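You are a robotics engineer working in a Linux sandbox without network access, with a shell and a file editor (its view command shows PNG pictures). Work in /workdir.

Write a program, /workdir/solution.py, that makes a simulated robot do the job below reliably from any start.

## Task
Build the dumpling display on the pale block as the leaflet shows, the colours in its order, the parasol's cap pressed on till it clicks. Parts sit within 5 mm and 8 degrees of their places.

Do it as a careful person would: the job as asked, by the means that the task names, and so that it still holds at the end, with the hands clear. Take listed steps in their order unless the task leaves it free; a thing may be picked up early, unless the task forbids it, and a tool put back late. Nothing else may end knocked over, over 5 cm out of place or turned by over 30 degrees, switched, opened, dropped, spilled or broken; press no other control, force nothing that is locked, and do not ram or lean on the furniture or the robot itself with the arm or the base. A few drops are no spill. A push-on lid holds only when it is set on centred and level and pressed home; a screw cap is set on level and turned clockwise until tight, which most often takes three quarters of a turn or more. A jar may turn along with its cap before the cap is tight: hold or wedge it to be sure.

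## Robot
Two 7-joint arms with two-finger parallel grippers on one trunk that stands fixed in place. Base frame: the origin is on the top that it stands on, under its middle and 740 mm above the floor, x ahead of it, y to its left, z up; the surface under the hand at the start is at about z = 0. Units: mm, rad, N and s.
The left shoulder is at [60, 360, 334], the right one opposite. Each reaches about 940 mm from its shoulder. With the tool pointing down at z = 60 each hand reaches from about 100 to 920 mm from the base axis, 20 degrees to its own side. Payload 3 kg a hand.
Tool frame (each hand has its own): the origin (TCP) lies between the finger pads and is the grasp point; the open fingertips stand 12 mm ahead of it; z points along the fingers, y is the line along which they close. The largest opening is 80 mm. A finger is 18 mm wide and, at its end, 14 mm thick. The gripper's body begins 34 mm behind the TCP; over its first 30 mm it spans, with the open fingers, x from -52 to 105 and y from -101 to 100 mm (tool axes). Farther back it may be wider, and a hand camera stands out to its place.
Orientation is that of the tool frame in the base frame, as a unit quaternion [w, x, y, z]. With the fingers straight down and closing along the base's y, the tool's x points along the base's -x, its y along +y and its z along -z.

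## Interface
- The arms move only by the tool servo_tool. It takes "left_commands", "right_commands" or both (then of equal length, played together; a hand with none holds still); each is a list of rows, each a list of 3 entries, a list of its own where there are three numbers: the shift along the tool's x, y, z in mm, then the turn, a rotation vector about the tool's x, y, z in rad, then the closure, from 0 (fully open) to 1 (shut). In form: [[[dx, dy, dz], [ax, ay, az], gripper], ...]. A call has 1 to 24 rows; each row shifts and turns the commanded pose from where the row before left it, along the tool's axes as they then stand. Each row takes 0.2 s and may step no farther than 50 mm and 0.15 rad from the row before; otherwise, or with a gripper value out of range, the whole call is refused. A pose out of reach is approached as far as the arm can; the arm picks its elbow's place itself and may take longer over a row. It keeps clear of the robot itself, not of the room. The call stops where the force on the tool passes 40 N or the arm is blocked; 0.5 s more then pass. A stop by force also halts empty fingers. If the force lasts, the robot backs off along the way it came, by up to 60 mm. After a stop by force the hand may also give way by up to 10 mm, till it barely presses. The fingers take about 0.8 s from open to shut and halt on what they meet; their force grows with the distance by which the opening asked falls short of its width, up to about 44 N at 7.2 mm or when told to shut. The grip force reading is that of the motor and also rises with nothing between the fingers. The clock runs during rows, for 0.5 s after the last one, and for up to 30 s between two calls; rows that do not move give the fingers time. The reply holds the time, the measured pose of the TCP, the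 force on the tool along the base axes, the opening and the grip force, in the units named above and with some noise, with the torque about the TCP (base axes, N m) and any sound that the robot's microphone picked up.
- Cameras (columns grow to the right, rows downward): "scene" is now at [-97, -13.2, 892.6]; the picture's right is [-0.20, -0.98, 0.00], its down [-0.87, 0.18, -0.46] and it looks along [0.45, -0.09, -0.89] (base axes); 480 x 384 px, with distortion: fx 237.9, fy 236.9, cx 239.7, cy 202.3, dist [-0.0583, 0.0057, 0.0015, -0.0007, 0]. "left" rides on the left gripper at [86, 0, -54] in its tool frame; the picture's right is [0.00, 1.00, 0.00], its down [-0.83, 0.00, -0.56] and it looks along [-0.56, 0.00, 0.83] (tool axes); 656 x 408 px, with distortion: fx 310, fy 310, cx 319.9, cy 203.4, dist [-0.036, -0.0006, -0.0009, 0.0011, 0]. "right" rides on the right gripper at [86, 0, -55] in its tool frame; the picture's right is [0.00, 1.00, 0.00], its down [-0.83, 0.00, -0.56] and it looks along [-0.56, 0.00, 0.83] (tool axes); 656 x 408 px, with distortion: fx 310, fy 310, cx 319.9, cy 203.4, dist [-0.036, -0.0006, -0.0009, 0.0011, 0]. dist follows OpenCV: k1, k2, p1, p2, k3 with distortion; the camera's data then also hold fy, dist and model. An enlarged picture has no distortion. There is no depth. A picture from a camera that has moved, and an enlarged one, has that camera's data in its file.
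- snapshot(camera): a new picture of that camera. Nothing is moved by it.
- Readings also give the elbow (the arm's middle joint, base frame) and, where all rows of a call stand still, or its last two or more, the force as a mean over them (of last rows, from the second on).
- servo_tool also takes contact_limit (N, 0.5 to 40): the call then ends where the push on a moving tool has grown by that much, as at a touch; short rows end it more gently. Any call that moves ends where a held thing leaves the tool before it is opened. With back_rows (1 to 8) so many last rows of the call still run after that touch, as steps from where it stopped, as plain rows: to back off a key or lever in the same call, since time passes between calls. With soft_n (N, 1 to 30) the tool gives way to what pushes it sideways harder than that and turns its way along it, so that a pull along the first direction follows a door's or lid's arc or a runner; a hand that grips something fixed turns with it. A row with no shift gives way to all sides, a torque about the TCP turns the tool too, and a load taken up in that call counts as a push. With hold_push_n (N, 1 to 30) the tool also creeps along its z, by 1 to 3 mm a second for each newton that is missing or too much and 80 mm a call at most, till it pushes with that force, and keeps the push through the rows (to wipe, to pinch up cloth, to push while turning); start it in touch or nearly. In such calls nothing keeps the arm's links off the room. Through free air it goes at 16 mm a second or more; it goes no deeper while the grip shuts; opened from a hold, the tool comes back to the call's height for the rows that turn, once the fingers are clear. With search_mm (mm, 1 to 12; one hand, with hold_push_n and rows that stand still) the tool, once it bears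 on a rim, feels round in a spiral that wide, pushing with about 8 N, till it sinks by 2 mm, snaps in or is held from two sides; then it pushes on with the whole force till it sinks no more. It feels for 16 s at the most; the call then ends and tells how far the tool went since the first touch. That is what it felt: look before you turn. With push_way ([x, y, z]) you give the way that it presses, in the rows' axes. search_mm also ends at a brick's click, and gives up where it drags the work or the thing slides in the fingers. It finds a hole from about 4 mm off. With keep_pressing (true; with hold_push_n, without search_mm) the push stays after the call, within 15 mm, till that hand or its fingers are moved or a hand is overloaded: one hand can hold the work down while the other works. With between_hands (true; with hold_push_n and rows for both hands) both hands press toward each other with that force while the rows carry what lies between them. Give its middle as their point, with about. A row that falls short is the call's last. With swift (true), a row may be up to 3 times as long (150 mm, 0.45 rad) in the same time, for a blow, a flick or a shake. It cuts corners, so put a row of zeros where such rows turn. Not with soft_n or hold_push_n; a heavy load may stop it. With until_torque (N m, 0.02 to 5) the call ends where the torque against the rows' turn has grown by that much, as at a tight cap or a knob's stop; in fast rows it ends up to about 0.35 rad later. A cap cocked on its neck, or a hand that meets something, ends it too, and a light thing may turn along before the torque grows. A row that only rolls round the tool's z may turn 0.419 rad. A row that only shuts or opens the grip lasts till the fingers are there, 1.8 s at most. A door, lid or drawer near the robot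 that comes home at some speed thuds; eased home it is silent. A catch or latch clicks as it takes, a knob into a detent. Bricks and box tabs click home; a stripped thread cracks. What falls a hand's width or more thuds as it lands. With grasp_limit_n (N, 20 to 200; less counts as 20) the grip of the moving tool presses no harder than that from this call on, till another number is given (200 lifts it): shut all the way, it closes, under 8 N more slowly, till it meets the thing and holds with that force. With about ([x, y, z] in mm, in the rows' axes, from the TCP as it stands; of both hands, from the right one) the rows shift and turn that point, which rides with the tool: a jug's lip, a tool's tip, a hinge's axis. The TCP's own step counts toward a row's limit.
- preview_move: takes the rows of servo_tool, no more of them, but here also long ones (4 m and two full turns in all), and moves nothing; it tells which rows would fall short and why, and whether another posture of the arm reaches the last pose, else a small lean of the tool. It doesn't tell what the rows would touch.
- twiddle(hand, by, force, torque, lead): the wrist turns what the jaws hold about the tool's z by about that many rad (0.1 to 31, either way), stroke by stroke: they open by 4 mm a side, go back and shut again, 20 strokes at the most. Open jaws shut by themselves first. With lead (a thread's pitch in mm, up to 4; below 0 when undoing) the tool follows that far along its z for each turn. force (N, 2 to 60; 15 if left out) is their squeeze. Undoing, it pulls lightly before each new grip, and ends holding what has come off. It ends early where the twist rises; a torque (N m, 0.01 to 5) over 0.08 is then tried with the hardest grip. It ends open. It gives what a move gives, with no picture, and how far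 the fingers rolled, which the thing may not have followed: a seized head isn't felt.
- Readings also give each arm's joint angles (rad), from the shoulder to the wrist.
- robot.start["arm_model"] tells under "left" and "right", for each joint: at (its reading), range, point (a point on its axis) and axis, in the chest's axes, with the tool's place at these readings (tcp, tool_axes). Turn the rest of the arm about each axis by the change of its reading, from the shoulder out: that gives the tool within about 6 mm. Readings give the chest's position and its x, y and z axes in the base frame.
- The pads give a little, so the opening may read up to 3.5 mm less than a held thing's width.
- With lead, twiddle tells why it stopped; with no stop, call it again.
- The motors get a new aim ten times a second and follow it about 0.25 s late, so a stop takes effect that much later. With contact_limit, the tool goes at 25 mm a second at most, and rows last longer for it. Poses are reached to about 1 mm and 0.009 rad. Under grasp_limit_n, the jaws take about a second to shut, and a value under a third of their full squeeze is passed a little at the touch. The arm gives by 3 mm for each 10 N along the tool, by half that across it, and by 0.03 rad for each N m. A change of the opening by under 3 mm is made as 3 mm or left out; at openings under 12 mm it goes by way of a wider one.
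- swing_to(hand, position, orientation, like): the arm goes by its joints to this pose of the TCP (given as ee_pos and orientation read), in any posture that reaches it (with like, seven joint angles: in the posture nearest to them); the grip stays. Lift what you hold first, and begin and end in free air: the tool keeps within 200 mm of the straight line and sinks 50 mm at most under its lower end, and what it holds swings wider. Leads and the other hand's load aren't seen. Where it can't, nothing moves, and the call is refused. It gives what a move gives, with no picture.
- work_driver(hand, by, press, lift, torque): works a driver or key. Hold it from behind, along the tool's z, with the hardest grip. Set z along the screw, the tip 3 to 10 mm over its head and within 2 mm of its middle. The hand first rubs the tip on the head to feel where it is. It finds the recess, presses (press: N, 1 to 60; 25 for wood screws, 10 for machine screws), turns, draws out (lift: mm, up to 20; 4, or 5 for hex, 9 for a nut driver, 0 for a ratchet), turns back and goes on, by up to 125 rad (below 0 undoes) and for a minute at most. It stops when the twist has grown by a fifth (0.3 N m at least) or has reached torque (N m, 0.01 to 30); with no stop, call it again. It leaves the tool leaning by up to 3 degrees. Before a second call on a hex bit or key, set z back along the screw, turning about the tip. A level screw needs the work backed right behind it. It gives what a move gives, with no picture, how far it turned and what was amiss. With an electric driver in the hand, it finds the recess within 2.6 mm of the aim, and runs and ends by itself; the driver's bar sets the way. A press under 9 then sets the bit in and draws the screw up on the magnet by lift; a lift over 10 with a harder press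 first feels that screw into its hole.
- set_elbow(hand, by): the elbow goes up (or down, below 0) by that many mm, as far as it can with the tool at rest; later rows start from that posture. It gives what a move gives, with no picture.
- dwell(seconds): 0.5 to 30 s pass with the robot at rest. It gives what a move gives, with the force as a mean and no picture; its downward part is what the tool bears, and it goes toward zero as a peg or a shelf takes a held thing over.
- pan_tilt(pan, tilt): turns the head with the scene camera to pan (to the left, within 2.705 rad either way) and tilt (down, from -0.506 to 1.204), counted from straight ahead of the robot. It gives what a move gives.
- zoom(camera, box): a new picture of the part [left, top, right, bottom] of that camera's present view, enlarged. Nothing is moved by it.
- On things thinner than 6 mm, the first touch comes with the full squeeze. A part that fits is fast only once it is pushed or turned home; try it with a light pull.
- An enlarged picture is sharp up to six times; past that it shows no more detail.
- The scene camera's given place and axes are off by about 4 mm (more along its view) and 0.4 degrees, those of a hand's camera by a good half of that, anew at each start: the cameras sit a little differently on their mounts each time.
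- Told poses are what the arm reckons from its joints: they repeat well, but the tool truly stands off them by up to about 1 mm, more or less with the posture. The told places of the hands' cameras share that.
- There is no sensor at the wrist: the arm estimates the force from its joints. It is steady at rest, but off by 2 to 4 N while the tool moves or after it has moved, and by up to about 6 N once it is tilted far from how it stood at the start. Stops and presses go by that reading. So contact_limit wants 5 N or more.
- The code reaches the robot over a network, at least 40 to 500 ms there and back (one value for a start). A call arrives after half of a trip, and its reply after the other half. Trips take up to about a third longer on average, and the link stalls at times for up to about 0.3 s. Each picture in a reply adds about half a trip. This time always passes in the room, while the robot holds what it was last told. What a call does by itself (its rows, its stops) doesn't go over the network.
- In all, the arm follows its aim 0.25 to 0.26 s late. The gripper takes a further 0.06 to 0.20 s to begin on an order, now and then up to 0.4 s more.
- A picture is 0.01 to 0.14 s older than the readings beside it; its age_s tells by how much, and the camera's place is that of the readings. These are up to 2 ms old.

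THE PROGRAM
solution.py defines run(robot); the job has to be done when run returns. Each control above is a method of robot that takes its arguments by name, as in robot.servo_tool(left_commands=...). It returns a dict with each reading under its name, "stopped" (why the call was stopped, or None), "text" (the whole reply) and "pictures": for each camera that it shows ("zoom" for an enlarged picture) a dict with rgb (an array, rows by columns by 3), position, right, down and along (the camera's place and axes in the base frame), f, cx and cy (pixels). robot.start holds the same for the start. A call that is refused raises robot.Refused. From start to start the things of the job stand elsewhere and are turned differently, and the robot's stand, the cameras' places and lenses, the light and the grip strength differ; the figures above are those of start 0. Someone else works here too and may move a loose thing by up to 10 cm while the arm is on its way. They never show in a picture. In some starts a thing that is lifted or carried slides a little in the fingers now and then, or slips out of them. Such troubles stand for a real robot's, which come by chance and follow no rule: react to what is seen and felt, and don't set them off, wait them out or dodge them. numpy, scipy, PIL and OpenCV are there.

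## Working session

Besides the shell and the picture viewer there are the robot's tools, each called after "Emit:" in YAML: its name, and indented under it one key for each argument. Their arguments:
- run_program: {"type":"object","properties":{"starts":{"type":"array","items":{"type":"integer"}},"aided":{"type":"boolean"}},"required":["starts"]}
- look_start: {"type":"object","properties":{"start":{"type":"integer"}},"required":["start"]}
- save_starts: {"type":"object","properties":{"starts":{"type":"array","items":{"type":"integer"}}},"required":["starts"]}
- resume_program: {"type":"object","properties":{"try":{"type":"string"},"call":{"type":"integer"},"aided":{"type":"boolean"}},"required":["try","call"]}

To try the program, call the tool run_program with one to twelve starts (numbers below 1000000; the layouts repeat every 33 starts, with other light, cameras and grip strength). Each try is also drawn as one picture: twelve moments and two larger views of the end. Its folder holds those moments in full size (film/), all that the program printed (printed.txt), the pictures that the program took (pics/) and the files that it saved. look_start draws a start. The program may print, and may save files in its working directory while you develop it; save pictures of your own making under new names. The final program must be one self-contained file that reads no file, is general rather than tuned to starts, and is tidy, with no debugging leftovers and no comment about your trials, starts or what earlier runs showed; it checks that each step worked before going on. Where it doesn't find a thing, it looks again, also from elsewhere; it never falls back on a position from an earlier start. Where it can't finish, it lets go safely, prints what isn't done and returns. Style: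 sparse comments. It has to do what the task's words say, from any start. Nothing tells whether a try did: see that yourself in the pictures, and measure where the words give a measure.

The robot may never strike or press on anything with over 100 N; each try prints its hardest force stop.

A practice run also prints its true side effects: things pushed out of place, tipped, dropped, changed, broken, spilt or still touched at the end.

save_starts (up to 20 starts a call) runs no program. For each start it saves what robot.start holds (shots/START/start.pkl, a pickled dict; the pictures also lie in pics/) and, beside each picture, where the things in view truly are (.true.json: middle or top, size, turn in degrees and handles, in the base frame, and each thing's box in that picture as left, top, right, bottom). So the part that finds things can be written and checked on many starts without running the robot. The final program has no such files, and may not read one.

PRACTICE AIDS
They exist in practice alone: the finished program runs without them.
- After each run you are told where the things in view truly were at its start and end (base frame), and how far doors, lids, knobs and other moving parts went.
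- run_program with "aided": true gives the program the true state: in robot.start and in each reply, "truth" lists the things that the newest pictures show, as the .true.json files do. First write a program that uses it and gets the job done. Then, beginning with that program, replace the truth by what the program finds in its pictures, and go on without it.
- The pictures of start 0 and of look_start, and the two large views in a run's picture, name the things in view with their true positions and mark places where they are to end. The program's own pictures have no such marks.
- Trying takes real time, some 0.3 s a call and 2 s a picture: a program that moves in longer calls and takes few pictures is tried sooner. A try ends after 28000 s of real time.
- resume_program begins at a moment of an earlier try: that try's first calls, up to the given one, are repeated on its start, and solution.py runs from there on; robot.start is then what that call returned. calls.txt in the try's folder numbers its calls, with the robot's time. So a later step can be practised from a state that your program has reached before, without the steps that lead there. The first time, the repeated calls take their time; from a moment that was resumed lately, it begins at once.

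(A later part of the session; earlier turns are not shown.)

```bash
cd /workdir; cat dev/src/a_geom.py dev/src/b_parts.py
```

```text
"""Builds the dumpling display: sticks, dumplings, sign, pole, canopy and cap.

Lengths are in mm. Poses are 4 x 4 matrices in the base frame unless named otherwise.
"""
import contextlib
import itertools

import cv2
import numpy as np
from numpy.linalg import inv, norm
from scipy.sparse.csgraph import dijkstra
from scipy.spatial import ConvexHull
from scipy.spatial.distance import cdist
from scipy.spatial.transform import Rotation

X, Y, Z = np.eye(3)
HERE = np.eye(4)


class Trouble(Exception):
    """A step did not work."""


class Awkward(Trouble):
    """A step has to be planned anew, though all is where it is thought to be."""


class Hopeless(Exception):
    """The job cannot go on."""


# ---------------------------------------------------------------- geometry

def unit(v):
    return v / np.maximum(norm(v, axis=-1, keepdims=True), 1e-9)


def pose(position=(0, 0, 0), rotvec=(0, 0, 0)):
    position, rotvec = np.broadcast_arrays(np.array(position, float), np.array(rotvec, float))
    T = np.zeros(position.shape[:-1] + (4, 4))
    T[..., :3, :3] = Rotation.from_rotvec(rotvec.copy()).as_matrix()
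    T[..., :3, 3] = position
    T[..., 3, 3] = 1
    return T


def shift(x=0, y=0, z=0):
    return pose((x, y, z))


def spin(axis, degrees):
    return pose(rotvec=axis * np.radians(degrees))


def turns(step):
    return np.array([spin(Z, yaw) for yaw in range(0, 360, step)])


def spot(T):
    return T[..., :3, 3]


def rotvec_of(T):
    return Rotation.from_matrix(T[..., :3, :3]).as_rotvec()


def angle(a, b):
    return np.degrees(np.arccos(np.clip((unit(a) * unit(b)).sum(-1), -1, 1)))


def apply(T, points):
    origin = T[..., None, :3, 3] if T.ndim > 2 else spot(T)
    return np.asarray(points, float) @ np.swapaxes(T[..., :3, :3], -1, -2) + origin


def near(A, B, distance, degrees):
    return norm(spot(A) - spot(B)) < distance and norm(rotvec_of(inv(A) @ B)) < np.radians(degrees)


def blend(A, B, share):
    step = inv(A) @ B
    return A @ pose(np.multiply.outer(share, spot(step)), np.multiply.outer(share, rotvec_of(step)))


def tool_pose(position, yaw=0, lean=0):
    """Fingers down, camera toward the robot; a lean above 0 lowers the camera."""
    return pose(position) @ spin(Z, yaw) @ spin(Y, 180 - lean)


def box(T, width, depth, low, high):
    return T @ shift(z=(low + high) / 2), np.array([width, depth, high - low]) / 2


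def drum(T, radius, low, high):
    return T @ shift(z=(low + high) / 2), np.array([radius, (high - low) / 2])


def balls(low, high, radius):
    """Balls (x, y, z, radius) that fill a box."""
    axes = [np.linspace(a + radius, b - radius, int(np.ceil((b - a - 2 * radius) / (1.5 * radius))) + 1)
            for a, b in zip(low, high)]
    return np.array([[*centre, radius] for centre in itertools.product(*axes)])


def carry(T, spheres):
    centres = apply(T, spheres[:, :3])
    return np.concatenate([centres, np.broadcast_to(spheres[:, 3:], centres.shape[:-1] + (1,))], -1)


ROOMY = 30.0


def clearance(spheres, solids):
    """The least gap, up to ROOMY, between each set of spheres and the boxes and drums."""
    flat = spheres.reshape(-1, 4)
    centres, radii = flat[:, :3].T.copy(), flat[:, 3].copy()
    least = np.full(len(flat), ROOMY)
    for T, half in solids:
        top = T[2, 3] + (np.abs(T[2, :3]) @ half[[0, -2, -1]])
        near = np.flatnonzero(centres[2] - radii < top + ROOMY)
        d = np.abs(T[:3, :3].T @ (centres[:, near] - T[:3, 3:]))
        if len(half) == 2:
            d = np.stack([np.hypot(d[0], d[1]), d[2]])
        d -= half[:, None]
        gap = np.sqrt((np.maximum(d, 0) ** 2).sum(0)) + np.minimum(d.max(0), 0) - radii[near]
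        least[near] = np.minimum(least[near], gap)
    return least.reshape(spheres.shape[:-1]).min(-1)


# ---------------------------------------------------------------- the kit

def ring(radius, z, count=32):
    turn = np.linspace(0, 2 * np.pi, count, endpoint=False)
    return np.stack([radius * np.cos(turn), radius * np.sin(turn), np.full(count, z)], 1)


def rectangle(width, depth, z, x=0):
    return np.array([[-1, -1, 0], [1, -1, 0], [1, 1, 0], [-1, 1, 0]]) * [width / 2, depth / 2, 0] + [x, 0, z]


class Figure:
    """What there is to see of a thing: convex hulls, and flat marks with the way that they face."""

    def __init__(self, hulls, marks):
        self.hulls, self.marks = hulls, marks
        self.planes = [np.unique(ConvexHull(hull).equations.round(5), axis=0) for hull in hulls]

    def hides(self, points, eye):
        hidden = np.zeros(len(points), bool)
        for planes in self.planes:
            out = points @ planes[:, :3].T + planes[:, 3] + .4
            rise = (eye - points) @ planes[:, :3].T + 1e-9
            hidden |= np.where(rise < 0, -out / rise, 0).max(1) < np.where(rise > 0, -out / rise, 1).min(1)
        return hidden


def group(*members):
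    """Shapes at poses, seen as one figure."""
    return Figure([apply(T, hull) for shape, T in members for hull in shape.hulls],
                  [(apply(T, mark), T[:3, :3] @ facing) for shape, T in members for mark, facing in shape.marks])


class Shape(Figure):
    """Convex pieces along z, each a list of (half width, z) and a thickness, or None if round."""

    def __init__(self, *pieces, marks=(), silhouette=True, solids=None):
        self.pieces = pieces
        self.length = max(profile[-1][1] for profile, _ in pieces)
        self.corners = [np.vstack([ring(r, z) if depth is None else rectangle(2 * r, depth, z) for r, z in profile])
                        for profile, depth in pieces]
        super().__init__(self.corners if silhouette else [], marks)
        self.solids = solids or [drum(HERE, r, low, high) if depth is None else box(HERE, 2 * r, depth, low, high)
                                 for r, depth, low, high in self.layers()]
        points = np.vstack([ring(r, low, int(r / 3) + 3) if depth is None else rectangle(2 * r, depth, low)
                            for r, depth, low, _ in self.layers(20)])
        self.spheres = np.c_[points, np.ones(len(points))]

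    def layers(self, height=np.inf):
        for profile, depth in self.pieces:
            r, z = np.transpose(profile)
            cuts = np.linspace(z[0], z[-1], int(max(abs(r[-1] - r[0]) / 11, (z[-1] - z[0]) / height)) + 2)
            for low, high in zip(cuts, cuts[1:]):
                yield np.interp(np.linspace(low, high, 9), z, r).max(), depth, low, high


DECK = 32
STICK_SLOTS = [shift(x, 0, 10) for x in (-88, -33, 22, 77)]
SIGN_SLOT = shift(-144.4, 0, 18)
POLE_HOLE = shift(151, 18, 10)
RACK_STICKS = [shift(x, -30, 10) @ spin(X, 1.4) for x in (-65, -20, 25, 70)]
RACK_SIGN = shift(-45, 32.6, 18)
RACK_POLE = shift(47, 32.6, 10)
SHOULDER, COLLAR, HUB_FOOT, CAP_SEAT, TRAY_FLOOR = 57.5, 152, 16, 174.5, 4
ROWS = [("green", "brown", "green", "brown"), ("white", "yellow", "white", "yellow"), ("pink", "green", "pink", "green")]

STICK = Shape(([(5.5, 0), (5.5, 58)], 4), ([(2, 58), (2, 143), (.8, 150)], None), marks=[(rectangle(11, 4, 58), Z)])
DUMPLING = Shape(([(15.9 * np.cos(t), 13.5 + 15.9 * np.sin(t)) for t in np.linspace(-1.014, 1.014, 11)], None),
                 marks=[(ring(4.4, 27), Z), (ring(4.4, 0), -Z)])
SIGN = Shape(([(20, 0), (20, 78), (.2, 90)], 6))
POLE = Shape(([(3.9, 0), (3.9, 148)], None), ([(7.5, 148), (7.5, COLLAR)], None),
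             ([(2.95, COLLAR), (2.95, 182.5), (1.6, 184)], None))
CANOPY = Shape(([(52, 0), (52.8, 1), (8, 20)], None), ([(8.3, 19), (8.3, 37), (7.3, 38)], None),
               marks=[(ring(3.5, 38), Z)])
CAP = Shape(([(8, 0), (8, 15), (4, 20)], None), marks=[(ring(4, 20), Z), (ring(4.4, 0), -Z)])
BLOCK = Shape(([(180, 0), (180, DECK)], 96), silhouette=False, marks=[(mark, Z) for mark in [
    rectangle(360, 96, DECK), rectangle(40.6, 6.6, DECK - 1.6, SIGN_SLOT[0, 3]), ring(4.3, DECK - 11.6) + spot(POLE_HOLE),
    *[rectangle(11.6, 4.6, DECK - 1.6, slot[0, 3]) for slot in STICK_SLOTS]]])
RACK = Shape(([(90, 0), (90, DECK)], 110), silhouette=False, marks=[(mark, Z) for mark in [
    rectangle(180, 110, DECK), *[rectangle(14.8, 7.8, DECK) + spot(slot) * [1, 1, 0] for slot in RACK_STICKS]]])
TRAY = Shape(([(99, 0), (99, 12)], 262), marks=[(rectangle(198, 262, 10), Z)], silhouette=False, solids=[
    box(HERE, 198, 262, 0, TRAY_FLOOR), *[box(shift(x), 9, 262, 0, 12) for x in (-94.5, 94.5)],
    *[box(shift(0, y), 198, 9, 0, 12) for y in (-126.5, 126.5)]])
PAGE = np.array([[-96.5, -210, 0], [-96.5, 210, 0], [45, 210, 265], [45, -210, 265]])
LEAFLET = Shape(([(97, 0), (97, 1)], 420), marks=[(PAGE, unit(Z - 2 * X))], silhouette=False, solids=[
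    box(shift(-96.5) @ spin(Y, 28.1), 6, 424, 0, 303), box(shift(96) @ spin(Y, -11), 6, 424, 0, 272)])
FIXTURES = {"block": BLOCK, "leaflet": LEAFLET, "tray": TRAY, "rack": RACK}


class Grasp:
    """A tool pose in a part's frame, the width between the pads, and how much it is to be avoided."""

    def __init__(self, tool, width, bias):
        self.tool, self.width, self.bias = tool, width, bias
        self.opening = width + (20 if width < 20 else 12)


class Kind:
    """A sort of part: its tint against the table's, its grasps, the turns that leave it as it is, its ways to rest."""

    def __init__(self, name, shape, tint, grasps, turn, rests):
        self.name, self.shape, self.tint, self.grasps, self.rests = name, shape, tint, grasps, rests
        self.turns = turns(turn)


def lying(shape, height, step):
    return [shift(z=height) @ spin(Z, yaw) @ spin(X, 90) @ shift(z=-shape.length / 2) for yaw in range(0, 360, step)]


def reach(lean):
    """How far the fingertips' lowest corner lies below the TCP."""
    return 12 * np.cos(np.radians(lean)) + 9 * abs(np.sin(np.radians(lean)))


def blindness(lean):
    """Leant this far, the fingers hide a thin part's foot from the hand camera."""
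    return 14 * (lean < -30)


LEANS = [0, *[side * lean for lean in (15, 30, 45, 60, 75, 90) for side in (1, -1)]]
STICKS = Kind("stick", STICK, (-.02, -.08, .05), [
    Grasp(tool_pose((0, 0, 128), yaw, lean), 4, abs(lean) / 12 + blindness(lean) + .3 * (yaw != 90))
    for yaw in range(0, 180, 15) for lean in LEANS], 180, lying(STICK, 2, 6))
SIGNS = Kind("sign", SIGN, (-.38, .75, -.9), [
    Grasp(tool_pose((x, 0, 74), yaw, lean), 6, abs(lean) / 25 + blindness(lean) / 2 + abs(x) / 20)
    for yaw in (0, 180) for lean in LEANS for x in (-8, 0, 8)] + [
    Grasp(tool_pose((0, 0, 70), yaw, lean), 40, abs(lean) / 25) for yaw in (90, 270) for lean in LEANS],
    360, lying(SIGN, 3, 10))
POLES = Kind("pole", POLE, (-.05, .15, -1.3), [
    Grasp(tool_pose((0, 0, 168), 0, lean), 6, abs(lean) / 12 + blindness(lean)) for lean in LEANS], 15, lying(POLE, 6, 6))
CANOPIES = Kind("canopy", CANOPY, (.95, .16, -.8), [
    Grasp(tool_pose((0, 0, 21.5 + reach(lean)), 0, lean), 16.6, abs(lean) / 12) for lean in LEANS[:7]], 15, [HERE])
CAPS = Kind("cap", CAP, (.13, -.65, -.45), [
    Grasp(tool_pose((np.sign(lean) * (6 - reach(90 - abs(lean))), 0, 14), 0, lean), 16, abs(lean) / 90) for lean in LEANS] + [
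    Grasp(tool_pose((-7, 0, 10), 0, 90) @ spin(Z, roll), 20, 3) for roll in (90, -90)], 15, [HERE, *lying(CAP, 8, 30)])
DUMPLINGS = {colour: Kind(colour + " dumpling", DUMPLING, tint, [
    Grasp(tool_pose((0, 0, 13.5), 0, lean) @ shift(z=-back), 31, abs(lean) / 12 + back / 8)
    for lean in LEANS for back in (4, 7.5)], 15, [HERE, *lying(DUMPLING, 15.9, 30)[:6]])
    for colour, tint in [("green", (-.44, -.35, .28)), ("brown", (.24, .13, -.45)), ("white", (-.23, .3, .57)),
                         ("yellow", (-.08, -.65, .38)), ("pink", (.15, .43, .15))]}
```

```bash
cd /workdir; cat dev/src/c_arm.py dev/src/d_plan.py
```

```text
# ---------------------------------------------------------------- arms

HAND = np.vstack([
    balls((-21, -101, -52), (21, 101, -34), 9), balls((-24, -103, -100), (24, 103, -50), 24),
    balls((-52, -18, -88), (-32, 18, -50), 10), balls((-28, -103, -152), (28, 103, -96), 28),
    [[88, 0, -56, 21], [64, 0, -70, 11], [48, 0, -77, 11], [32, 0, -85, 11]],
    [[0, 0, -122, 46], [0, 0, -160, 46]]])
FINGER = np.array([[-2.5, 7, 5, 7], [2.5, 7, 5, 7], [-2.5, 8, -4, 7.5], [2.5, 8, -4, 7.5],
                   [0, 13, -15, 9.5], [0, 17, -27, 10.5], [-7, 7, 10, 2.8], [7, 7, 10, 2.8]])


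def hand_spheres(opening):
    finger = FINGER + [0, opening / 2, 0, 0]
    return np.vstack([HAND, finger, finger * [1, -1, 1, 1]])


class Arm:
    """One arm: its model, its readings and its moves."""

    def __init__(self, robot, side):
        self.robot, self.side = robot, side
        model = robot.start["arm_model"][side]
        chest = pose(robot.start["chest position"])
        chest[:3, :3] = np.transpose(robot.start["chest axes"])
        self.home = np.array(model["at"])
        self.low, self.high = np.transpose(model["range"])
        self.low[5] = 0  # bent back, the hand comes too near the forearm
        self.points = apply(chest, model["point"])
        self.axes = unit(np.array(model["axis"]) @ chest[:3, :3].T)
        self.skews = np.cross(np.eye(3), self.axes[:, None])
        self.tool = chest @ pose(model["tcp"], Rotation.from_matrix(np.transpose(model["tool_axes"])).as_rotvec())
        self.shoulder = self.points[1]
        self.bodies = self.link_spheres()
        self.mount = np.zeros(6)
        self.closure = 0.0
        self.held = self.grasp = self.in_hand = self.parked = self.table_tint = None
        self.heard_click = False
        self.read(robot.start)

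    def link_spheres(self):
        p, a = self.points, self.axes
        forearm = a[4] * ((p[4] - p[3]) @ a[4])
        across = [-1, 0, 1]
        spheres = {
            0: [[*(p[1] - Z * down), 60] for down in (60, 110, 160)] + [[*(p[1] + a[1] * 68 * s), 60] for s in across],
            2: [[*(p[1] + (p[2] - p[1]) * s), 62] for s in (.3, .5, .7, .85)]
            + [[*(p[3] + a[3] * 55 * s), 60] for s in across],
            4: [[*(p[4] - forearm * s), 60] for s in (.85, .7, .55, .4)]
            + [[*(p[4] - forearm * s + a[5] * 70 * t), 56] for s in (0, .2) for t in across],
            5: [[*(p[6] + unit(p[6] - spot(self.tool)) * up), 48] for up in (75, 105, 140)]}
        return {link: np.array(rows) for link, rows in spheres.items()}

    def links(self, q):
        turn = (q - self.home)[..., None, None]
        R = np.eye(3) + np.sin(turn) * self.skews + (1 - np.cos(turn)) * (self.skews @ self.skews)
        T = np.zeros(q.shape + (4, 4))
        T[..., :3, :3] = R
        T[..., :3, 3] = self.points - (R @ self.points[..., None])[..., 0]
        T[..., 3, 3] = 1
        for j in range(1, 7):
            T[..., j, :, :] = T[..., j - 1, :, :] @ T[..., j, :, :]
        return T

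    def tcp(self, q):
        return self.links(q)[..., 6, :, :] @ self.tool

    def spheres(self, q, links=(0, 2, 4, 5)):
        T = self.links(q)
        return np.concatenate([carry(T[..., j, :, :], self.bodies[j]) for j in links], -2)

    def solve(self, goals, q, steps):
        """Least joint motion from the postures q to the goals; also tells which got there."""
        for _ in range(steps):
            T = self.links(q)
            tool = T[:, 6] @ self.tool
            axes = (T[..., :3, :3] @ self.axes[..., None])[..., 0]
            points = (T[..., :3, :3] @ self.points[..., None])[..., 0] + spot(T)
            J = np.concatenate([np.cross(axes, spot(tool)[:, None] - points) / 300, axes], -1)
            error = np.hstack([(spot(goals) - spot(tool)) / 300, rotvec_of(goals @ inv(tool))])
            step = (J @ np.linalg.solve(J.transpose(0, 2, 1) @ J + 1e-3 * np.eye(6), error[..., None]))[..., 0]
            q = np.clip(q + step / np.maximum(1, 2 * np.abs(step).max(1, keepdims=True)), self.low, self.high)
        return q, norm(error, axis=1) < 3e-3

    def slack(self, q):
        return np.minimum(q - self.low, self.high - q).min(-1)

    def seeds(self, goals):
        """Postures to solve from: elbow up or swung to a side, wrist turned various ways."""
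        wrist = spot(goals) - 200 * goals[:, :3, 2] - self.shoulder
        bearing = np.arctan2(wrist[:, 1], wrist[:, 0]) * np.sign(self.axes[0, 2])
        styles = [[0, 0, 0, 2.2, 0, 1, roll] for roll in (-2.4, -.8, .8)]
        styles += [[s * .6, .3, -s * .6, 2.2, s * t, 1.2, roll] for s in (-1, 1) for t in (-1, 1) for roll in (-2, .4)]
        return np.array(styles) + bearing[:, None, None] * np.eye(7)[0]

    def read(self, reply):
        w, x, y, z = reply[self.side + "_orientation"]
        self.pose = pose(reply[self.side + "_ee_pos"], Rotation.from_quat([x, y, z, w]).as_rotvec())
        self.q = np.array(reply[self.side + "_joint angles"])
        self.width = reply[self.side + "_gripper_width"]
        self.heard_click |= any(sound in str(reply.get("heard")) for sound in ("snap", "click"))
        return reply

    def servo(self, rows, **options):
        rows = [[list(map(float, step)), list(map(float, turn)), closure] for step, turn, closure in rows]
        return self.read(self.robot.servo_tool(**{self.side + "_commands": rows}, **options))

    def slide(self, *goals, step=45, **options):
        """Goes straight through the goals; tells whether it was stopped on the way."""
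        path = [self.pose]
        for goal in goals:
            way = inv(path[-1]) @ goal
            count = int(max(norm(spot(way)) / step, norm(rotvec_of(way)) / .13)) + 1
            path += list(blend(path[-1], goal, np.arange(1, count + 1) / count))
        steps = inv(path[:-1]) @ np.array(path[1:])
        rows = list(zip(spot(steps), rotvec_of(steps), itertools.repeat(self.closure)))
        return any(self.servo(rows[i:i + 24], **options)["stopped"] for i in range(0, len(rows), 24))

    def settle(self, goal, point, within):
        """Brings a point of the tool frame over where the goal has it, always from one side, as the joints stick."""
        aim = goal
        for _ in range(4):
            aside = unit(np.cross(Z, spot(goal) - self.shoulder)) * 3 + Z * 6
            self.slide(pose(aside) @ aim, aim, step=20)
            miss = (apply(goal, point) - apply(self.pose, point)) * [1, 1, 0]
            if norm(miss) < within:
                break
            aim = pose(miss) @ self.pose

    def open(self, *widths):
        closures = np.clip(1 - np.array(widths) / 80, 0, 1).tolist()
        if closures != [self.closure]:
            self.closure = closures[-1]
            self.servo([(np.zeros(3), np.zeros(3), closure) for closure in closures])

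    def let_go(self):
        """Opens by a little at first, so that what is left standing can't be flicked over."""
        self.open(*[self.grasp.width + 3.8] * 3, self.grasp.opening)
        self.held = None

    def hand(self, opening=None):
        """Spheres, in the tool frame, for the hand and what it holds."""
        load = carry(self.in_hand, self.held.shape.spheres) if self.held else np.zeros((0, 4))
        return np.vstack([hand_spheres(self.width if opening is None else opening), load])

    def outline(self, q):
        return np.vstack([self.spheres(q), carry(self.tcp(q), hand_spheres(60))])

    def swing_call(self, q, goal):
        x, y, z, w = Rotation.from_matrix(goal[:3, :3]).as_quat().tolist()
        return self.read(self.robot.swing_to(hand=self.side, position=spot(goal).tolist(),
                                             orientation=[w, x, y, z], like=q.tolist()))

    def swing(self, q, goal=None):
        """Goes by the joints to the posture q, in two halves if need be; tells whether the robot allowed it."""
        goal, origin = self.tcp(q) if goal is None else goal, (self.q, self.pose)
        try:
            stopped = self.swing_call(q, goal)["stopped"]
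        except self.robot.Refused:
            return np.abs(q - self.q).max() > 1.2 and self.swing((self.q + q) / 2) and self.swing(q, goal)
        if stopped:
            with contextlib.suppress(self.robot.Refused):
                self.swing_call(*origin)
            raise Trouble(f"the {self.side} arm was stopped on its way")
        return True
# ---------------------------------------------------------------- planning

def crowding(gap):
    return 12 * (1 - np.clip(gap, 0, ROOMY) / ROOMY) ** 6 + np.where(gap > 0, 0, np.inf)


def robot_clearance(arm, q, hand, solids, other):
    """Gaps at the postures q: of the arm to the room, and of arm and hand to the robot."""
    links = arm.spheres(q, (2, 4, 5))
    outer = np.concatenate([arm.spheres(q, (4, 5)), carry(arm.tcp(q), hand)], 1)
    own = arm.spheres(q, (0,))
    to_own = norm(outer[:, :, None, :3] - own[:, None, :, :3], axis=-1) - outer[:, :, None, 3] - own[:, None, :, 3]
    moving = np.concatenate([links, outer], 1)
    to_other = cdist(moving[..., :3].reshape(-1, 3), other[:, :3]) - other[:, 3]
    to_other = to_other.min(1).reshape(moving.shape[:2]) - moving[..., 3]
    return clearance(links, solids), np.minimum(to_own.min((1, 2)) - 10, to_other.min(1) - 18)


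def tightness(routes, opening, solids, beside_fingers):
    """How crowded the hand is along each route of tool poses."""
    body, fingers = np.split(hand_spheres(opening), [len(HAND)])
    return (crowding(clearance(carry(routes, body), solids).min(1))
            + crowding(2.5 * clearance(carry(routes, fingers), beside_fingers).min(1)) / 2)


def rate(arm, routes, rough, solids, other):
    """Cost of each straight route of the tool, and the posture for its outer end.

    A route lists tool poses from the work outward. Only those with a low rough cost are solved for.
    """
    cost = np.full(len(routes), np.inf)
    postures = np.zeros((len(routes), 7))
    order = [i for i in np.argsort(rough) if np.isfinite(rough[i])]
    for batch in (order[i:i + 60] for i in range(0, len(order), 60)):
        if rough[batch[0]] > cost.min() + 2:
            break
        seeds = arm.seeds(routes[batch, 0])
        owner = np.repeat(batch, seeds.shape[1])
        q = seeds.reshape(-1, 7)
        worst = np.zeros(len(q))
        for k in range(routes.shape[1]):
            before = q
            q, reached = arm.solve(routes[owner, k], q, 6 if k else 16)
            keep = reached & (arm.slack(q) > .09) & (q[:, 3] > .8) & ((k == 0) | (norm(q - before, axis=1) < .7))
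            q, owner, worst = q[keep], owner[keep], worst[keep]
            if not len(q):
                break
            strain = 4 * np.maximum(0, 1 - arm.slack(q) / .3) ** 2 + 3 * np.maximum(0, 1.3 - q[:, 3])
            to_room, to_robot = robot_clearance(arm, q, HAND, solids, other)
            strain += 8 * np.maximum(0, 1 - to_robot / 42) + crowding(to_robot)
            worst = np.maximum(worst, crowding(to_room) + strain)
        total = rough[owner] + worst + .3 * np.abs(q - arm.q).max(1) + .5 * np.abs(q[:, 2]) + .2 * np.abs(q[:, 4])
        for i in np.argsort(-total):
            cost[owner[i]], postures[owner[i]] = total[i], q[i]
    return cost, postures


def least_gap(arm, q, hand, solids, other):
    return np.min([clearance(carry(arm.tcp(q), hand), solids), *robot_clearance(arm, q, hand, solids, other)], 0)


def swing_is_clear(arm, a, b, hand, solids, other):
    """Whether all keeps 20 mm away on the way from the posture a to b, less only near a tight end."""
    q = np.linspace(a, b, int(np.abs(b - a).sum() * 25) + 3)
    path, gap = spot(arm.tcp(q)), least_gap(arm, q, hand, solids, other)
    run = np.r_[0, np.cumsum(norm(np.diff(path, axis=0), axis=1))]
    need = np.minimum(20, np.minimum(gap[0] + .08 * run, max(gap[-1], 2) + .08 * (run[-1] - run)) - 1)
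    bulge = norm(path - np.linspace(path[0], path[-1], len(q)), axis=1).max()
    return (gap >= need).all() and bulge < 170 and path[:, 2].min() > min(path[0, 2], path[-1, 2]) - 40


def find_way(arm, goal, hand, solids, other):
    """Postures to swing through, so as to reach the posture goal without touching anything; none if it can't be."""
    ends = np.array([arm.q, goal])
    stops = []
    for up, inward in itertools.product((50, 110, 190, 280), (0, 1)):
        poses = shift(z=up) @ arm.tcp(ends)
        poses[:, :2, 3] += inward * unit([340, 0] - poses[:, :2, 3]) * up / 2
        q, reached = arm.solve(poses, ends, 12)
        stops += list(q[reached])
    for share, height, reach in itertools.product((.25, .5, .75), (320, 450, 580), (270, 360, 450)):
        q = (ends[0] + share * (ends[1] - ends[0]))[None]
        middle = arm.tcp(q)
        middle[0, :3, 3] = arm.shoulder * [1, 1, 0] + unit((spot(middle[0]) - arm.shoulder) * [1, 1, 0]) * reach + Z * height
        q, reached = arm.solve(middle, q, 12)
        stops += list(q[reached])
    stops = np.array([*stops, goal])
    need = np.clip(least_gap(arm, ends, hand, solids, other).min() - 6, 9, 22)
    nodes = np.vstack([ends, stops[(arm.slack(stops) > .06) & (least_gap(arm, stops, hand, solids, other) > need)]])
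    places = spot(arm.tcp(nodes))
    length = cdist(nodes, nodes, "chebyshev") + cdist(places, places) / 1000 + .4
    clear = set()
    while True:
        _, previous = dijkstra(np.where(np.isfinite(length), length, 0), indices=0, return_predecessors=True)
        if previous[1] < 0:
            return []
        way = [1]
        while way[0]:
            way.insert(0, previous[way[0]])
        for leg in zip(way, way[1:]):
            if leg not in clear and not swing_is_clear(arm, *nodes[list(leg)], hand, solids, other):
                length[leg] = np.inf
                break
            clear.add(leg)
        else:
            return list(nodes[way[1:]])
```

```bash
cd /workdir; cat dev/src/e_vision.py dev/src/f_find.py
```

```text
# ---------------------------------------------------------------- vision

CAMERA = shift(86, 0, -54.5) @ spin(Y, -34.2) @ spin(Z, 90)
FINGER_PIECES = [np.array(list(itertools.product((-9.5, 9.5), (0, 15), (-8, 11)))),
                 np.array([(x, y, z) for x in (-11.5, 11.5) for y, z in ((7, -8), (17, -8), (14, -27), (28, -27))]),
                 np.array(list(itertools.product((-12, 12), (0, 28), (-36, -26))))]


class View:
    """A picture with its camera, and the fingers that stand in it."""

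    def __init__(self, picture, arm=None):
        self.rgb = np.ascontiguousarray(picture["rgb"], np.uint8)
        self.size = np.array(self.rgb.shape[1::-1])
        axes = np.transpose([picture["right"], picture["down"], picture["along"]])
        self.told = pose(picture["position"], Rotation.from_matrix(axes).as_rotvec())
        self.focal = np.array([picture["f"], picture.get("fy", picture["f"])], float)
        self.middle = np.array([picture["cx"], picture["cy"]], float)
        self.lens = np.array(picture.get("dist", np.zeros(5)), float)
        self.image = cv2.GaussianBlur(self.rgb.astype(np.float32), (0, 0), .7)
        self.logs = np.log(self.image + 6)
        self.slopes = {}
        self.grain = max(.06, float(np.median(np.sqrt(self.tensor(0)[..., [0, 2]].sum(2)))))
        self.arm, self.fingers = arm, []
        if arm:
            self.tool = arm.pose
            self.fingers = [apply(arm.pose, (piece + Y * arm.width / 2) * [1, side, 1])
                            for piece in FINGER_PIECES for side in (1, -1)]
        self.place(arm.mount if arm else np.zeros(6))

    def place(self, mount):
        self.camera = self.told @ pose(mount[:3], mount[3:])
        self.eye = spot(self.camera)

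    def project(self, points):
        v = (np.asarray(points, float) - self.eye) @ self.camera[:3, :3]
        depth = np.maximum(v[..., 2], 1)
        x, y = v[..., 0] / depth, v[..., 1] / depth
        r = np.minimum(x * x + y * y, 2.5)
        k1, k2, p1, p2, k3 = self.lens
        gain = 1 + r * (k1 + r * (k2 + r * k3))
        bent = [x * gain + 2 * p1 * x * y + p2 * (r + 2 * x * x), y * gain + p1 * (r + 2 * y * y) + 2 * p2 * x * y]
        return np.clip(np.stack(bent, -1) * self.focal + self.middle, -2e4, 2e4)

    def sample(self, image, uv):
        flat = np.resize(uv.astype(np.float32), (uv.size // 2000 + 1, 1000, 2))
        values = cv2.remap(image, flat, None, cv2.INTER_LINEAR, borderMode=cv2.BORDER_REPLICATE)
        return values.reshape(-1, *image.shape[2:])[:uv.size // 2].reshape(uv.shape[:-1] + image.shape[2:])

    def hull(self, points):
        return cv2.convexHull(self.project(points).astype(np.float32), returnPoints=False)[:, 0]

    def open_parts(self, pieces=(), margin=2):
        """A map that is 1 where neither the fingers nor these convex pieces are in the way."""
        free = np.ones(self.rgb.shape[:2], np.uint8)
        for piece in [*self.fingers, *pieces]:
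            if ((piece - self.eye) @ self.camera[:3, 2]).min() > 5:
                cv2.fillConvexPoly(free, self.project(piece)[self.hull(piece)].round().astype(np.int32), 0)
        free[[0, -1]] = free[:, [0, -1]] = 0
        return cv2.erode(free, np.ones((2 * margin + 1,) * 2, np.uint8)).astype(np.float32)

    def tensor(self, blur):
        if blur not in self.slopes:
            image = np.sqrt((cv2.GaussianBlur(self.image, (0, 0), blur) if blur else self.image) + 6)
            du, dv = (cv2.Sobel(image, cv2.CV_32F, a, 1 - a) * (1 + blur) / 8 for a in (1, 0))
            self.slopes[blur] = np.stack([(du * du).sum(2), (du * dv).sum(2), (dv * dv).sum(2)], -1)
        return self.slopes[blur]

    def edginess(self, uv, normals, blur):
        """From 0 to 1: how clearly an edge with these normals runs through these pixels."""
        a, b, c = np.moveaxis(self.sample(self.tensor(blur), uv), -1, 0)
        u, v = normals[..., 0], normals[..., 1]
        across = np.maximum(a * u * u + 2 * b * u * v + c * v * v, 0)
        strength = np.maximum(np.sqrt(across) - np.sqrt(np.maximum(a + c - across, 0)), 0)
        return strength / (strength + 3 * self.grain)

    def edges(self, uv, normals, reach):
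        """The offset of the best edge along each normal, and how far it is to be trusted."""
        offsets = np.arange(-reach - 1, reach + 1.1, .5)
        lines = uv[:, None] + normals[:, None] * offsets[:, None]
        along = normals[:, None, ::-1] * [1, -1]
        profile = sum(self.sample(self.image, lines + along * k) for k in (-1.5, 0, 1.5)) / 3
        slope = norm((profile[:, 2:] - profile[:, :-2]) / (2 * np.sqrt(profile.mean(1, keepdims=True) + 6)), axis=2)
        before, here, after = slope[:, :-2], slope[:, 1:-1], slope[:, 2:]
        offsets = offsets[2:-2]
        merit = here * ((here >= before) & (here > after))
        pick = np.arange(len(uv)), np.argmax(np.sqrt(merit) * np.exp(-.7 * (offsets / reach) ** 2), 1)
        shifted = (before - after)[pick] / np.minimum((before - 2 * here + after)[pick], -1e-6) / 4
        return offsets[pick[1]] + np.clip(shifted, -.5, .5), merit[pick] ** 2 / (merit[pick] ** 2 + (2 * self.grain) ** 2)


class Outline:
    """Points, in a shape's own frame, on those of its edges that a view shows."""

    def __init__(self, view, figure, T, free, floor=-np.inf):
        self.view = view
        eye = apply(inv(T), view.eye)
        loops = [hull[view.hull(apply(T, hull))] for hull in figure.hulls]
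        loops += [mark for mark, facing in figure.marks if unit(eye - mark.mean(0)) @ facing > .15]
        rows = [np.zeros((0, 7))]
        for k, loop in enumerate(loops):
            uv, sides = view.project(apply(T, loop)), np.roll(loop, -1, 0) - loop
            run = np.r_[0, np.cumsum(np.minimum(norm(np.roll(uv, -1, 0) - uv, axis=1), 900))]
            side, share = np.divmod(np.interp(np.arange(1.5, run[-1], max(3, run[-1] / 200)), run, np.arange(len(run))), 1)
            side = side.astype(int)
            rows.append(np.c_[loop[side] + sides[side] * share[:, None], unit(sides[side]), np.full(len(side), k)])
        rows = np.vstack(rows)
        places = apply(T, rows[:, :3])
        rows = rows[(view.sample(free, view.project(places)) > .5) & (places[:, 2] > floor)]
        rows = rows[~figure.hides(rows[:, :3], eye)]
        self.points, self.outer = rows[:, :3], rows[:, 6] < len(figure.hulls)
        self.pixels = self.seen_at(T)
        self.normals = unit(view.project(apply(T, self.points + .05 * rows[:, 3:6])) - self.pixels)[:, ::-1] * [1, -1]
        sort = (np.arctan2(*self.normals.T) / np.pi * 4).round().astype(int) % 8 + 8 * rows[:, 6].astype(int)
        self.weights = np.bincount(sort, minlength=1)[sort] ** -.5

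    def seen_at(self, T):
        return self.view.project(apply(T, self.points))

    def slide(self, T):
        return ((self.seen_at(T) - self.pixels) * self.normals).sum(-1)


def in_sight(view, figure, T, behind=(), floor=-np.inf):
    return len(Outline(view, figure, T, view.open_parts(behind), floor).points) > 55


def robust_step(slopes, offsets, trust, so_far, reach):
    """Least squares in units of the prior's spread, paying ever less heed to stray edges."""
    step = np.zeros(slopes.shape[1])
    for scale in np.geomspace(reach, max(.6, reach / 4), 5):
        weighted = slopes.T * trust / (1 + ((offsets - slopes @ step) / scale) ** 2) ** 2
        step = np.linalg.solve(weighted @ slopes + np.eye(len(step)), weighted @ offsets - so_far)
    return step


def locate(view, figure, guess, spread, frame=None, behind=(), floor=-np.inf):
    """Fits a figure to the edges in a view; gives its pose and the share of its outline that was found.

    spread: how far the guess may be off (shift, then turn in rad) along the axes of frame.
    """
    frame = guess if frame is None else frame
    spread, local = np.array(spread, float), inv(frame) @ guess
    free = view.open_parts(behind)

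    def moved(x):
        return frame @ pose(x[..., :3] * spread[:3], x[..., 3:6] * spread[3:]) @ local

    def refine(x):
        x = np.r_[x, 0]
        for reach in (3, 2, 1.5):
            line = Outline(view, figure, moved(x), free, floor)
            if len(line.points) < 8:
                return guess, 0., -1
            offsets, trust = view.edges(line.pixels, line.normals, reach)
            slopes = np.c_[line.slide(moved(x + .01 * np.eye(7)[:6])).T * 100, line.outer * .5]
            offsets = offsets - slopes[:, 6] * x[6]
            step = robust_step(slopes, offsets, trust, x, reach)
            x = x + step
        support = np.average(trust * np.exp(-.5 * ((offsets - slopes @ step) / .7) ** 2), weights=line.weights)
        return moved(x), support, support - .004 * x @ x

    line = Outline(view, figure, guess, free, floor)
    if len(line.points) < 8:
        return guess, 0.
    some = np.linspace(0, len(line.points) - 1, min(110, len(line.points))).astype(int)
    swing = norm(line.seen_at(moved(np.eye(6))) - line.pixels, axis=2).mean(1) + 1e-6
    rng = np.random.default_rng(0)
    tries = rng.normal(size=(2500, 6)) * 1.3 * (spread > 0)
    for blur in (8, 4, 2, 1, 0):
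        if blur > max(2, swing.max() / 4):
            continue
        pixels = view.project(apply(moved(tries), line.points[some]))
        merit = np.average(view.edginess(pixels, line.normals[some], blur), 1, line.weights[some])
        order = np.argsort(.004 * (tries ** 2).sum(1) - merit)[:200]
        apart = cdist(*[pixels[order].reshape(len(order), -1)] * 2) > (1.5 + blur) * np.sqrt(len(some))
        best = [0]
        for i in range(len(order)):
            if len(best) < min(3 + 4 * blur, 11) and apart[i, best].all():
                best.append(i)
        tries = tries[order[best]]
        if blur:
            scatter = np.minimum(.4, .7 * blur / swing) * (spread > 0)
            tries = np.vstack([tries, (tries + rng.normal(size=(90, 1, 6)) * scatter).reshape(-1, 6)])
    return max((refine(x) for x in tries), key=lambda fit: fit[2])[:2]


def calibrate(views, block):
    """Finds how the hand cameras sit on their mounts, and the block, from several views of it."""
    arms = list(dict.fromkeys(view.arm for view in views))
    spread = np.r_[10, 10, .5, .05, np.tile([3, 3, 3, .005, .005, .005], len(arms))]

    def arrange(x):
        x = x * spread
        for arm, mount in zip(arms, x[4:].reshape(-1, 6)):
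            arm.mount = mount
        for view in views:
            view.place(view.arm.mount)
        return block @ pose(x[:3], Z * x[3])

    arrange(np.zeros(len(spread)))
    fits = [locate(view, BLOCK, block, (8, 8, 3, .004, .004, .015)) for view in views]
    fits = [(view, Outline(view, BLOCK, T, view.open_parts())) for view, (T, support) in zip(views, fits) if support > .4]
    if any(sum(view.arm is arm for view, _ in fits) < 2 for arm in arms):
        raise Trouble("the hand cameras do not see the block")
    x = np.zeros(len(spread))
    for reach in (30, 10, 4, 2, 1.5):
        found = [view.edges(line.pixels, line.normals, 1.5) for view, line in fits]

        def slides(x):
            T = arrange(x)
            return np.concatenate([line.slide(T) for _, line in fits])

        now = slides(x)
        slopes = np.transpose([slides(x + .01 * e) - now for e in np.eye(len(x))]) * 100
        offsets, trust = np.hstack(found)
        x = x + robust_step(slopes, offsets - now, trust * .1, x, reach)
    return arrange(x)


# ---------------------------------------------------------------- finding things

TABLE = (70, 720), (-700, 620)


def table_grid(step, area=TABLE):
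    return np.stack(np.meshgrid(*[np.arange(*span, step) for span in area], [0], indexing="ij"), -1)[:, :, 0]


def covers(shape, T, places, margin=0):
    return (np.abs(apply(inv(T), places)) < shape.corners[0].max(0) + margin)[:, :2].all(1)


def peaks(merits, places, apart, count):
    """Indices of the places with the best merits, no two of them near each other."""
    merits, best = merits.copy(), []
    while len(best) < count and len(merits) and merits.max() > 0:
        best.append(merits.argmax())
        merits[norm(places - places[best[-1]], axis=1) < apart] = 0
    return best


def border_of(face):
    return face[:, None] + (np.roll(face, -1, 0) - face)[:, None] * np.linspace(.1, .9, 6)[:, None]


def contrasts(views, mix, face, places, yaws, gap):
    """For each place and yaw, how much a flat face stands out from its surroundings in a mix of the colours."""
    sides = np.roll(face, -1, 0) - face
    inward = unit(np.cross(np.cross(sides[0], sides[1]), sides))[:, None]
    probes = border_of(face) + np.multiply.outer([gap, -gap], inward)
    merits = np.zeros((len(places), len(yaws)))
    for view in views:
        layers = np.dstack([cv2.GaussianBlur(view.logs @ np.float32(mix), (0, 0), gap / 8), view.open_parts()])
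        for merit, yaw in zip(merits.T, yaws):
            inner, outer = view.sample(layers, view.project(places[:, None, None] + apply(spin(Z, yaw), probes)[:, None]))
            contrast = (np.tanh(2.5 * (inner - outer)[..., 0]) * (inner * outer)[..., 1]).mean(2)
            merit += contrast.mean(1) + .5 * contrast.min(1)
    return merits


FIXTURE_LOOKS = {
    "block": ((0, 1, 0), rectangle(360, 96, DECK), np.arange(-102, -77, 6)),
    "leaflet": ((-1, 0, 1.6), PAGE, np.arange(-18, 19, 6)),
    "tray": ((-1, 0, 0), rectangle(198, 262, 10), np.arange(-130, -49, 8)),
    "rack": ((-2, 0, 1), rectangle(186, 118, DECK * .6), np.arange(-138, -41, 8))}


def find_fixture(views, name, figure, others):
    """Where a fixture stands in wide views, clear of the others (shape, pose); None if it does not show."""
    mix, face, yaws = FIXTURE_LOOKS[name]
    places = table_grid(14).reshape(-1, 3)
    for shape, T in others:
        places = places[~covers(shape, T, places, 40)]
    merits = contrasts(views, mix, face, places, yaws, 12)
    fits = []
    for i in peaks(merits.max(1) - max(.4, .6 * merits.max()), places, 60, 4):
        nearby = places[i] + table_grid(3, [(-15, 16)] * 2).reshape(-1, 3)
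        fine_yaws = yaws[merits[i].argmax()] + np.arange(-6, 7, 1.5)
        fine = contrasts(views, mix, face, nearby, fine_yaws, 6)
        j, k = np.unravel_index(fine.argmax(), fine.shape)
        guess = pose(nearby[j]) @ spin(Z, fine_yaws[k])
        for view in views[1:]:
            shown = view.sample(view.open_parts(), view.project(apply(guess, border_of(face)))).mean()
            T, support = locate(view, figure, guess, (12, 12, 0, 0, 0, .06), floor=FIXTURES[name].length - 3)
            fits.append(((support - .3) * fine.max() * shown, T))
    score, T = max(fits, key=lambda fit: fit[0], default=(0, None))
    return T if score > .04 else None


def find_wall(views, way, distances, spans, behind):
    """How far off a wall stands in this direction, from the dark line at its foot."""
    strip = np.multiply.outer(distances, way)[:, None] + np.multiply.outer(spans, np.abs(np.cross(way, Z)))
    dips = []
    for view in views:
        shade, free = np.moveaxis(view.sample(np.dstack([view.logs[..., 1], view.open_parts(behind)]),
                                              view.project(strip)), 2, 0)
        dips.append((np.minimum(shade[:-8], shade[8:]) - shade[4:-4]) * free[:-8] * free[8:])
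    depth = np.clip(dips, -.1, .3).sum((0, 2))
    return distances[4 + depth.argmax()]


def tints(logs):
    return logs @ np.float32([[1, 0, 0], [-1, -1, 1], [0, 1, 0]])


def table_tint(view):
    return np.median(view.sample(tints(view.logs), view.project(table_grid(10, ((150, 520), (-480, 480))))), (0, 1))


TINT_SPREAD = np.float32([.17, .25, .4])
SHADED_HUES = {"green": (-.38, -.58), "brown": (.33, 0), "white": (-.16, .22), "yellow": (.03, -1.12), "pink": (.3, .37)}


def tint_gap(view, logs, tint):
    return norm((tints(logs) - view.arm.table_tint - np.float32(tint)) / TINT_SPREAD, axis=-1)


def core(shape, points):
    return points * [.55, .55, .8] + Z * shape.length * .1


def colour_of(view, shape, T):
    line = Outline(view, shape, T, view.open_parts())
    points = core(shape, line.points[line.outer]) if line.outer.any() else [Z * shape.length / 2]
    return np.median(view.sample(view.logs, view.project(apply(T, points))), 0)


def has_tint(view, kind, T):
    """Whether the part at this pose has its kind's tint, and no dumpling of another colour is more like it."""
    logs = colour_of(view, kind.shape, T)
    rivals = [rival for rival in DUMPLINGS.values() if rival.shape is kind.shape]
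    return tint_gap(view, logs, kind.tint) <= min([3.4, *[tint_gap(view, logs, rival.tint) for rival in rivals]])


def is_other_colour(view, kind, T):
    """Whether a dumpling right under the hand, perhaps in its shadow, is clearly not of this kind."""
    hue = (tints(colour_of(view, DUMPLING, T)) - view.arm.table_tint)[:2]
    gaps = {DUMPLINGS[colour]: norm((hue - shaded) / TINT_SPREAD[:2]) for colour, shaded in SHADED_HUES.items()}
    return gaps[kind] > min(gaps.values()) + .9


def scan(view, kind, places, behind):
    """Likely spots of a loose part in a view from above: for each its merit and its likeliest poses."""
    like = np.exp(-.5 * tint_gap(view, view.logs, kind.tint) ** 2) * view.open_parts(behind, 0)
    middle = apply(kind.rests[0], Z * kind.shape.length / 2)
    places = places[view.sample(cv2.dilate(like, np.ones((9, 9))), view.project(places + middle)) > .25]
    merits = np.zeros((len(places), len(kind.rests)))
    for merit, rest in zip(merits.T, kind.rests):
        line = Outline(view, kind.shape, pose(view.eye * [1, 1, 0]) @ rest, np.ones_like(like))
        some = np.flatnonzero(line.outer)[::max(1, line.outer.sum() // 20)]
        rim, inside = (view.project(places[:, None] + apply(rest, points))
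                       for points in (line.points[some], core(kind.shape, line.points[some])))
        merit += view.edginess(rim, line.normals[some], 0).mean(1) ** 2 * view.sample(like, inside).mean(1)
    spots = []
    for i in peaks(merits.max(1) - .015, places, max(22, kind.shape.length / 2), 8):
        local = merits * (norm(places - places[i], axis=1) < 10)[:, None]
        likeliest = np.argsort(-local.max(0))[:13]
        spots.append((merits[i].max(), [pose(places[local[:, j].argmax()]) @ kind.rests[j] for j in likeliest]))
    return spots
```

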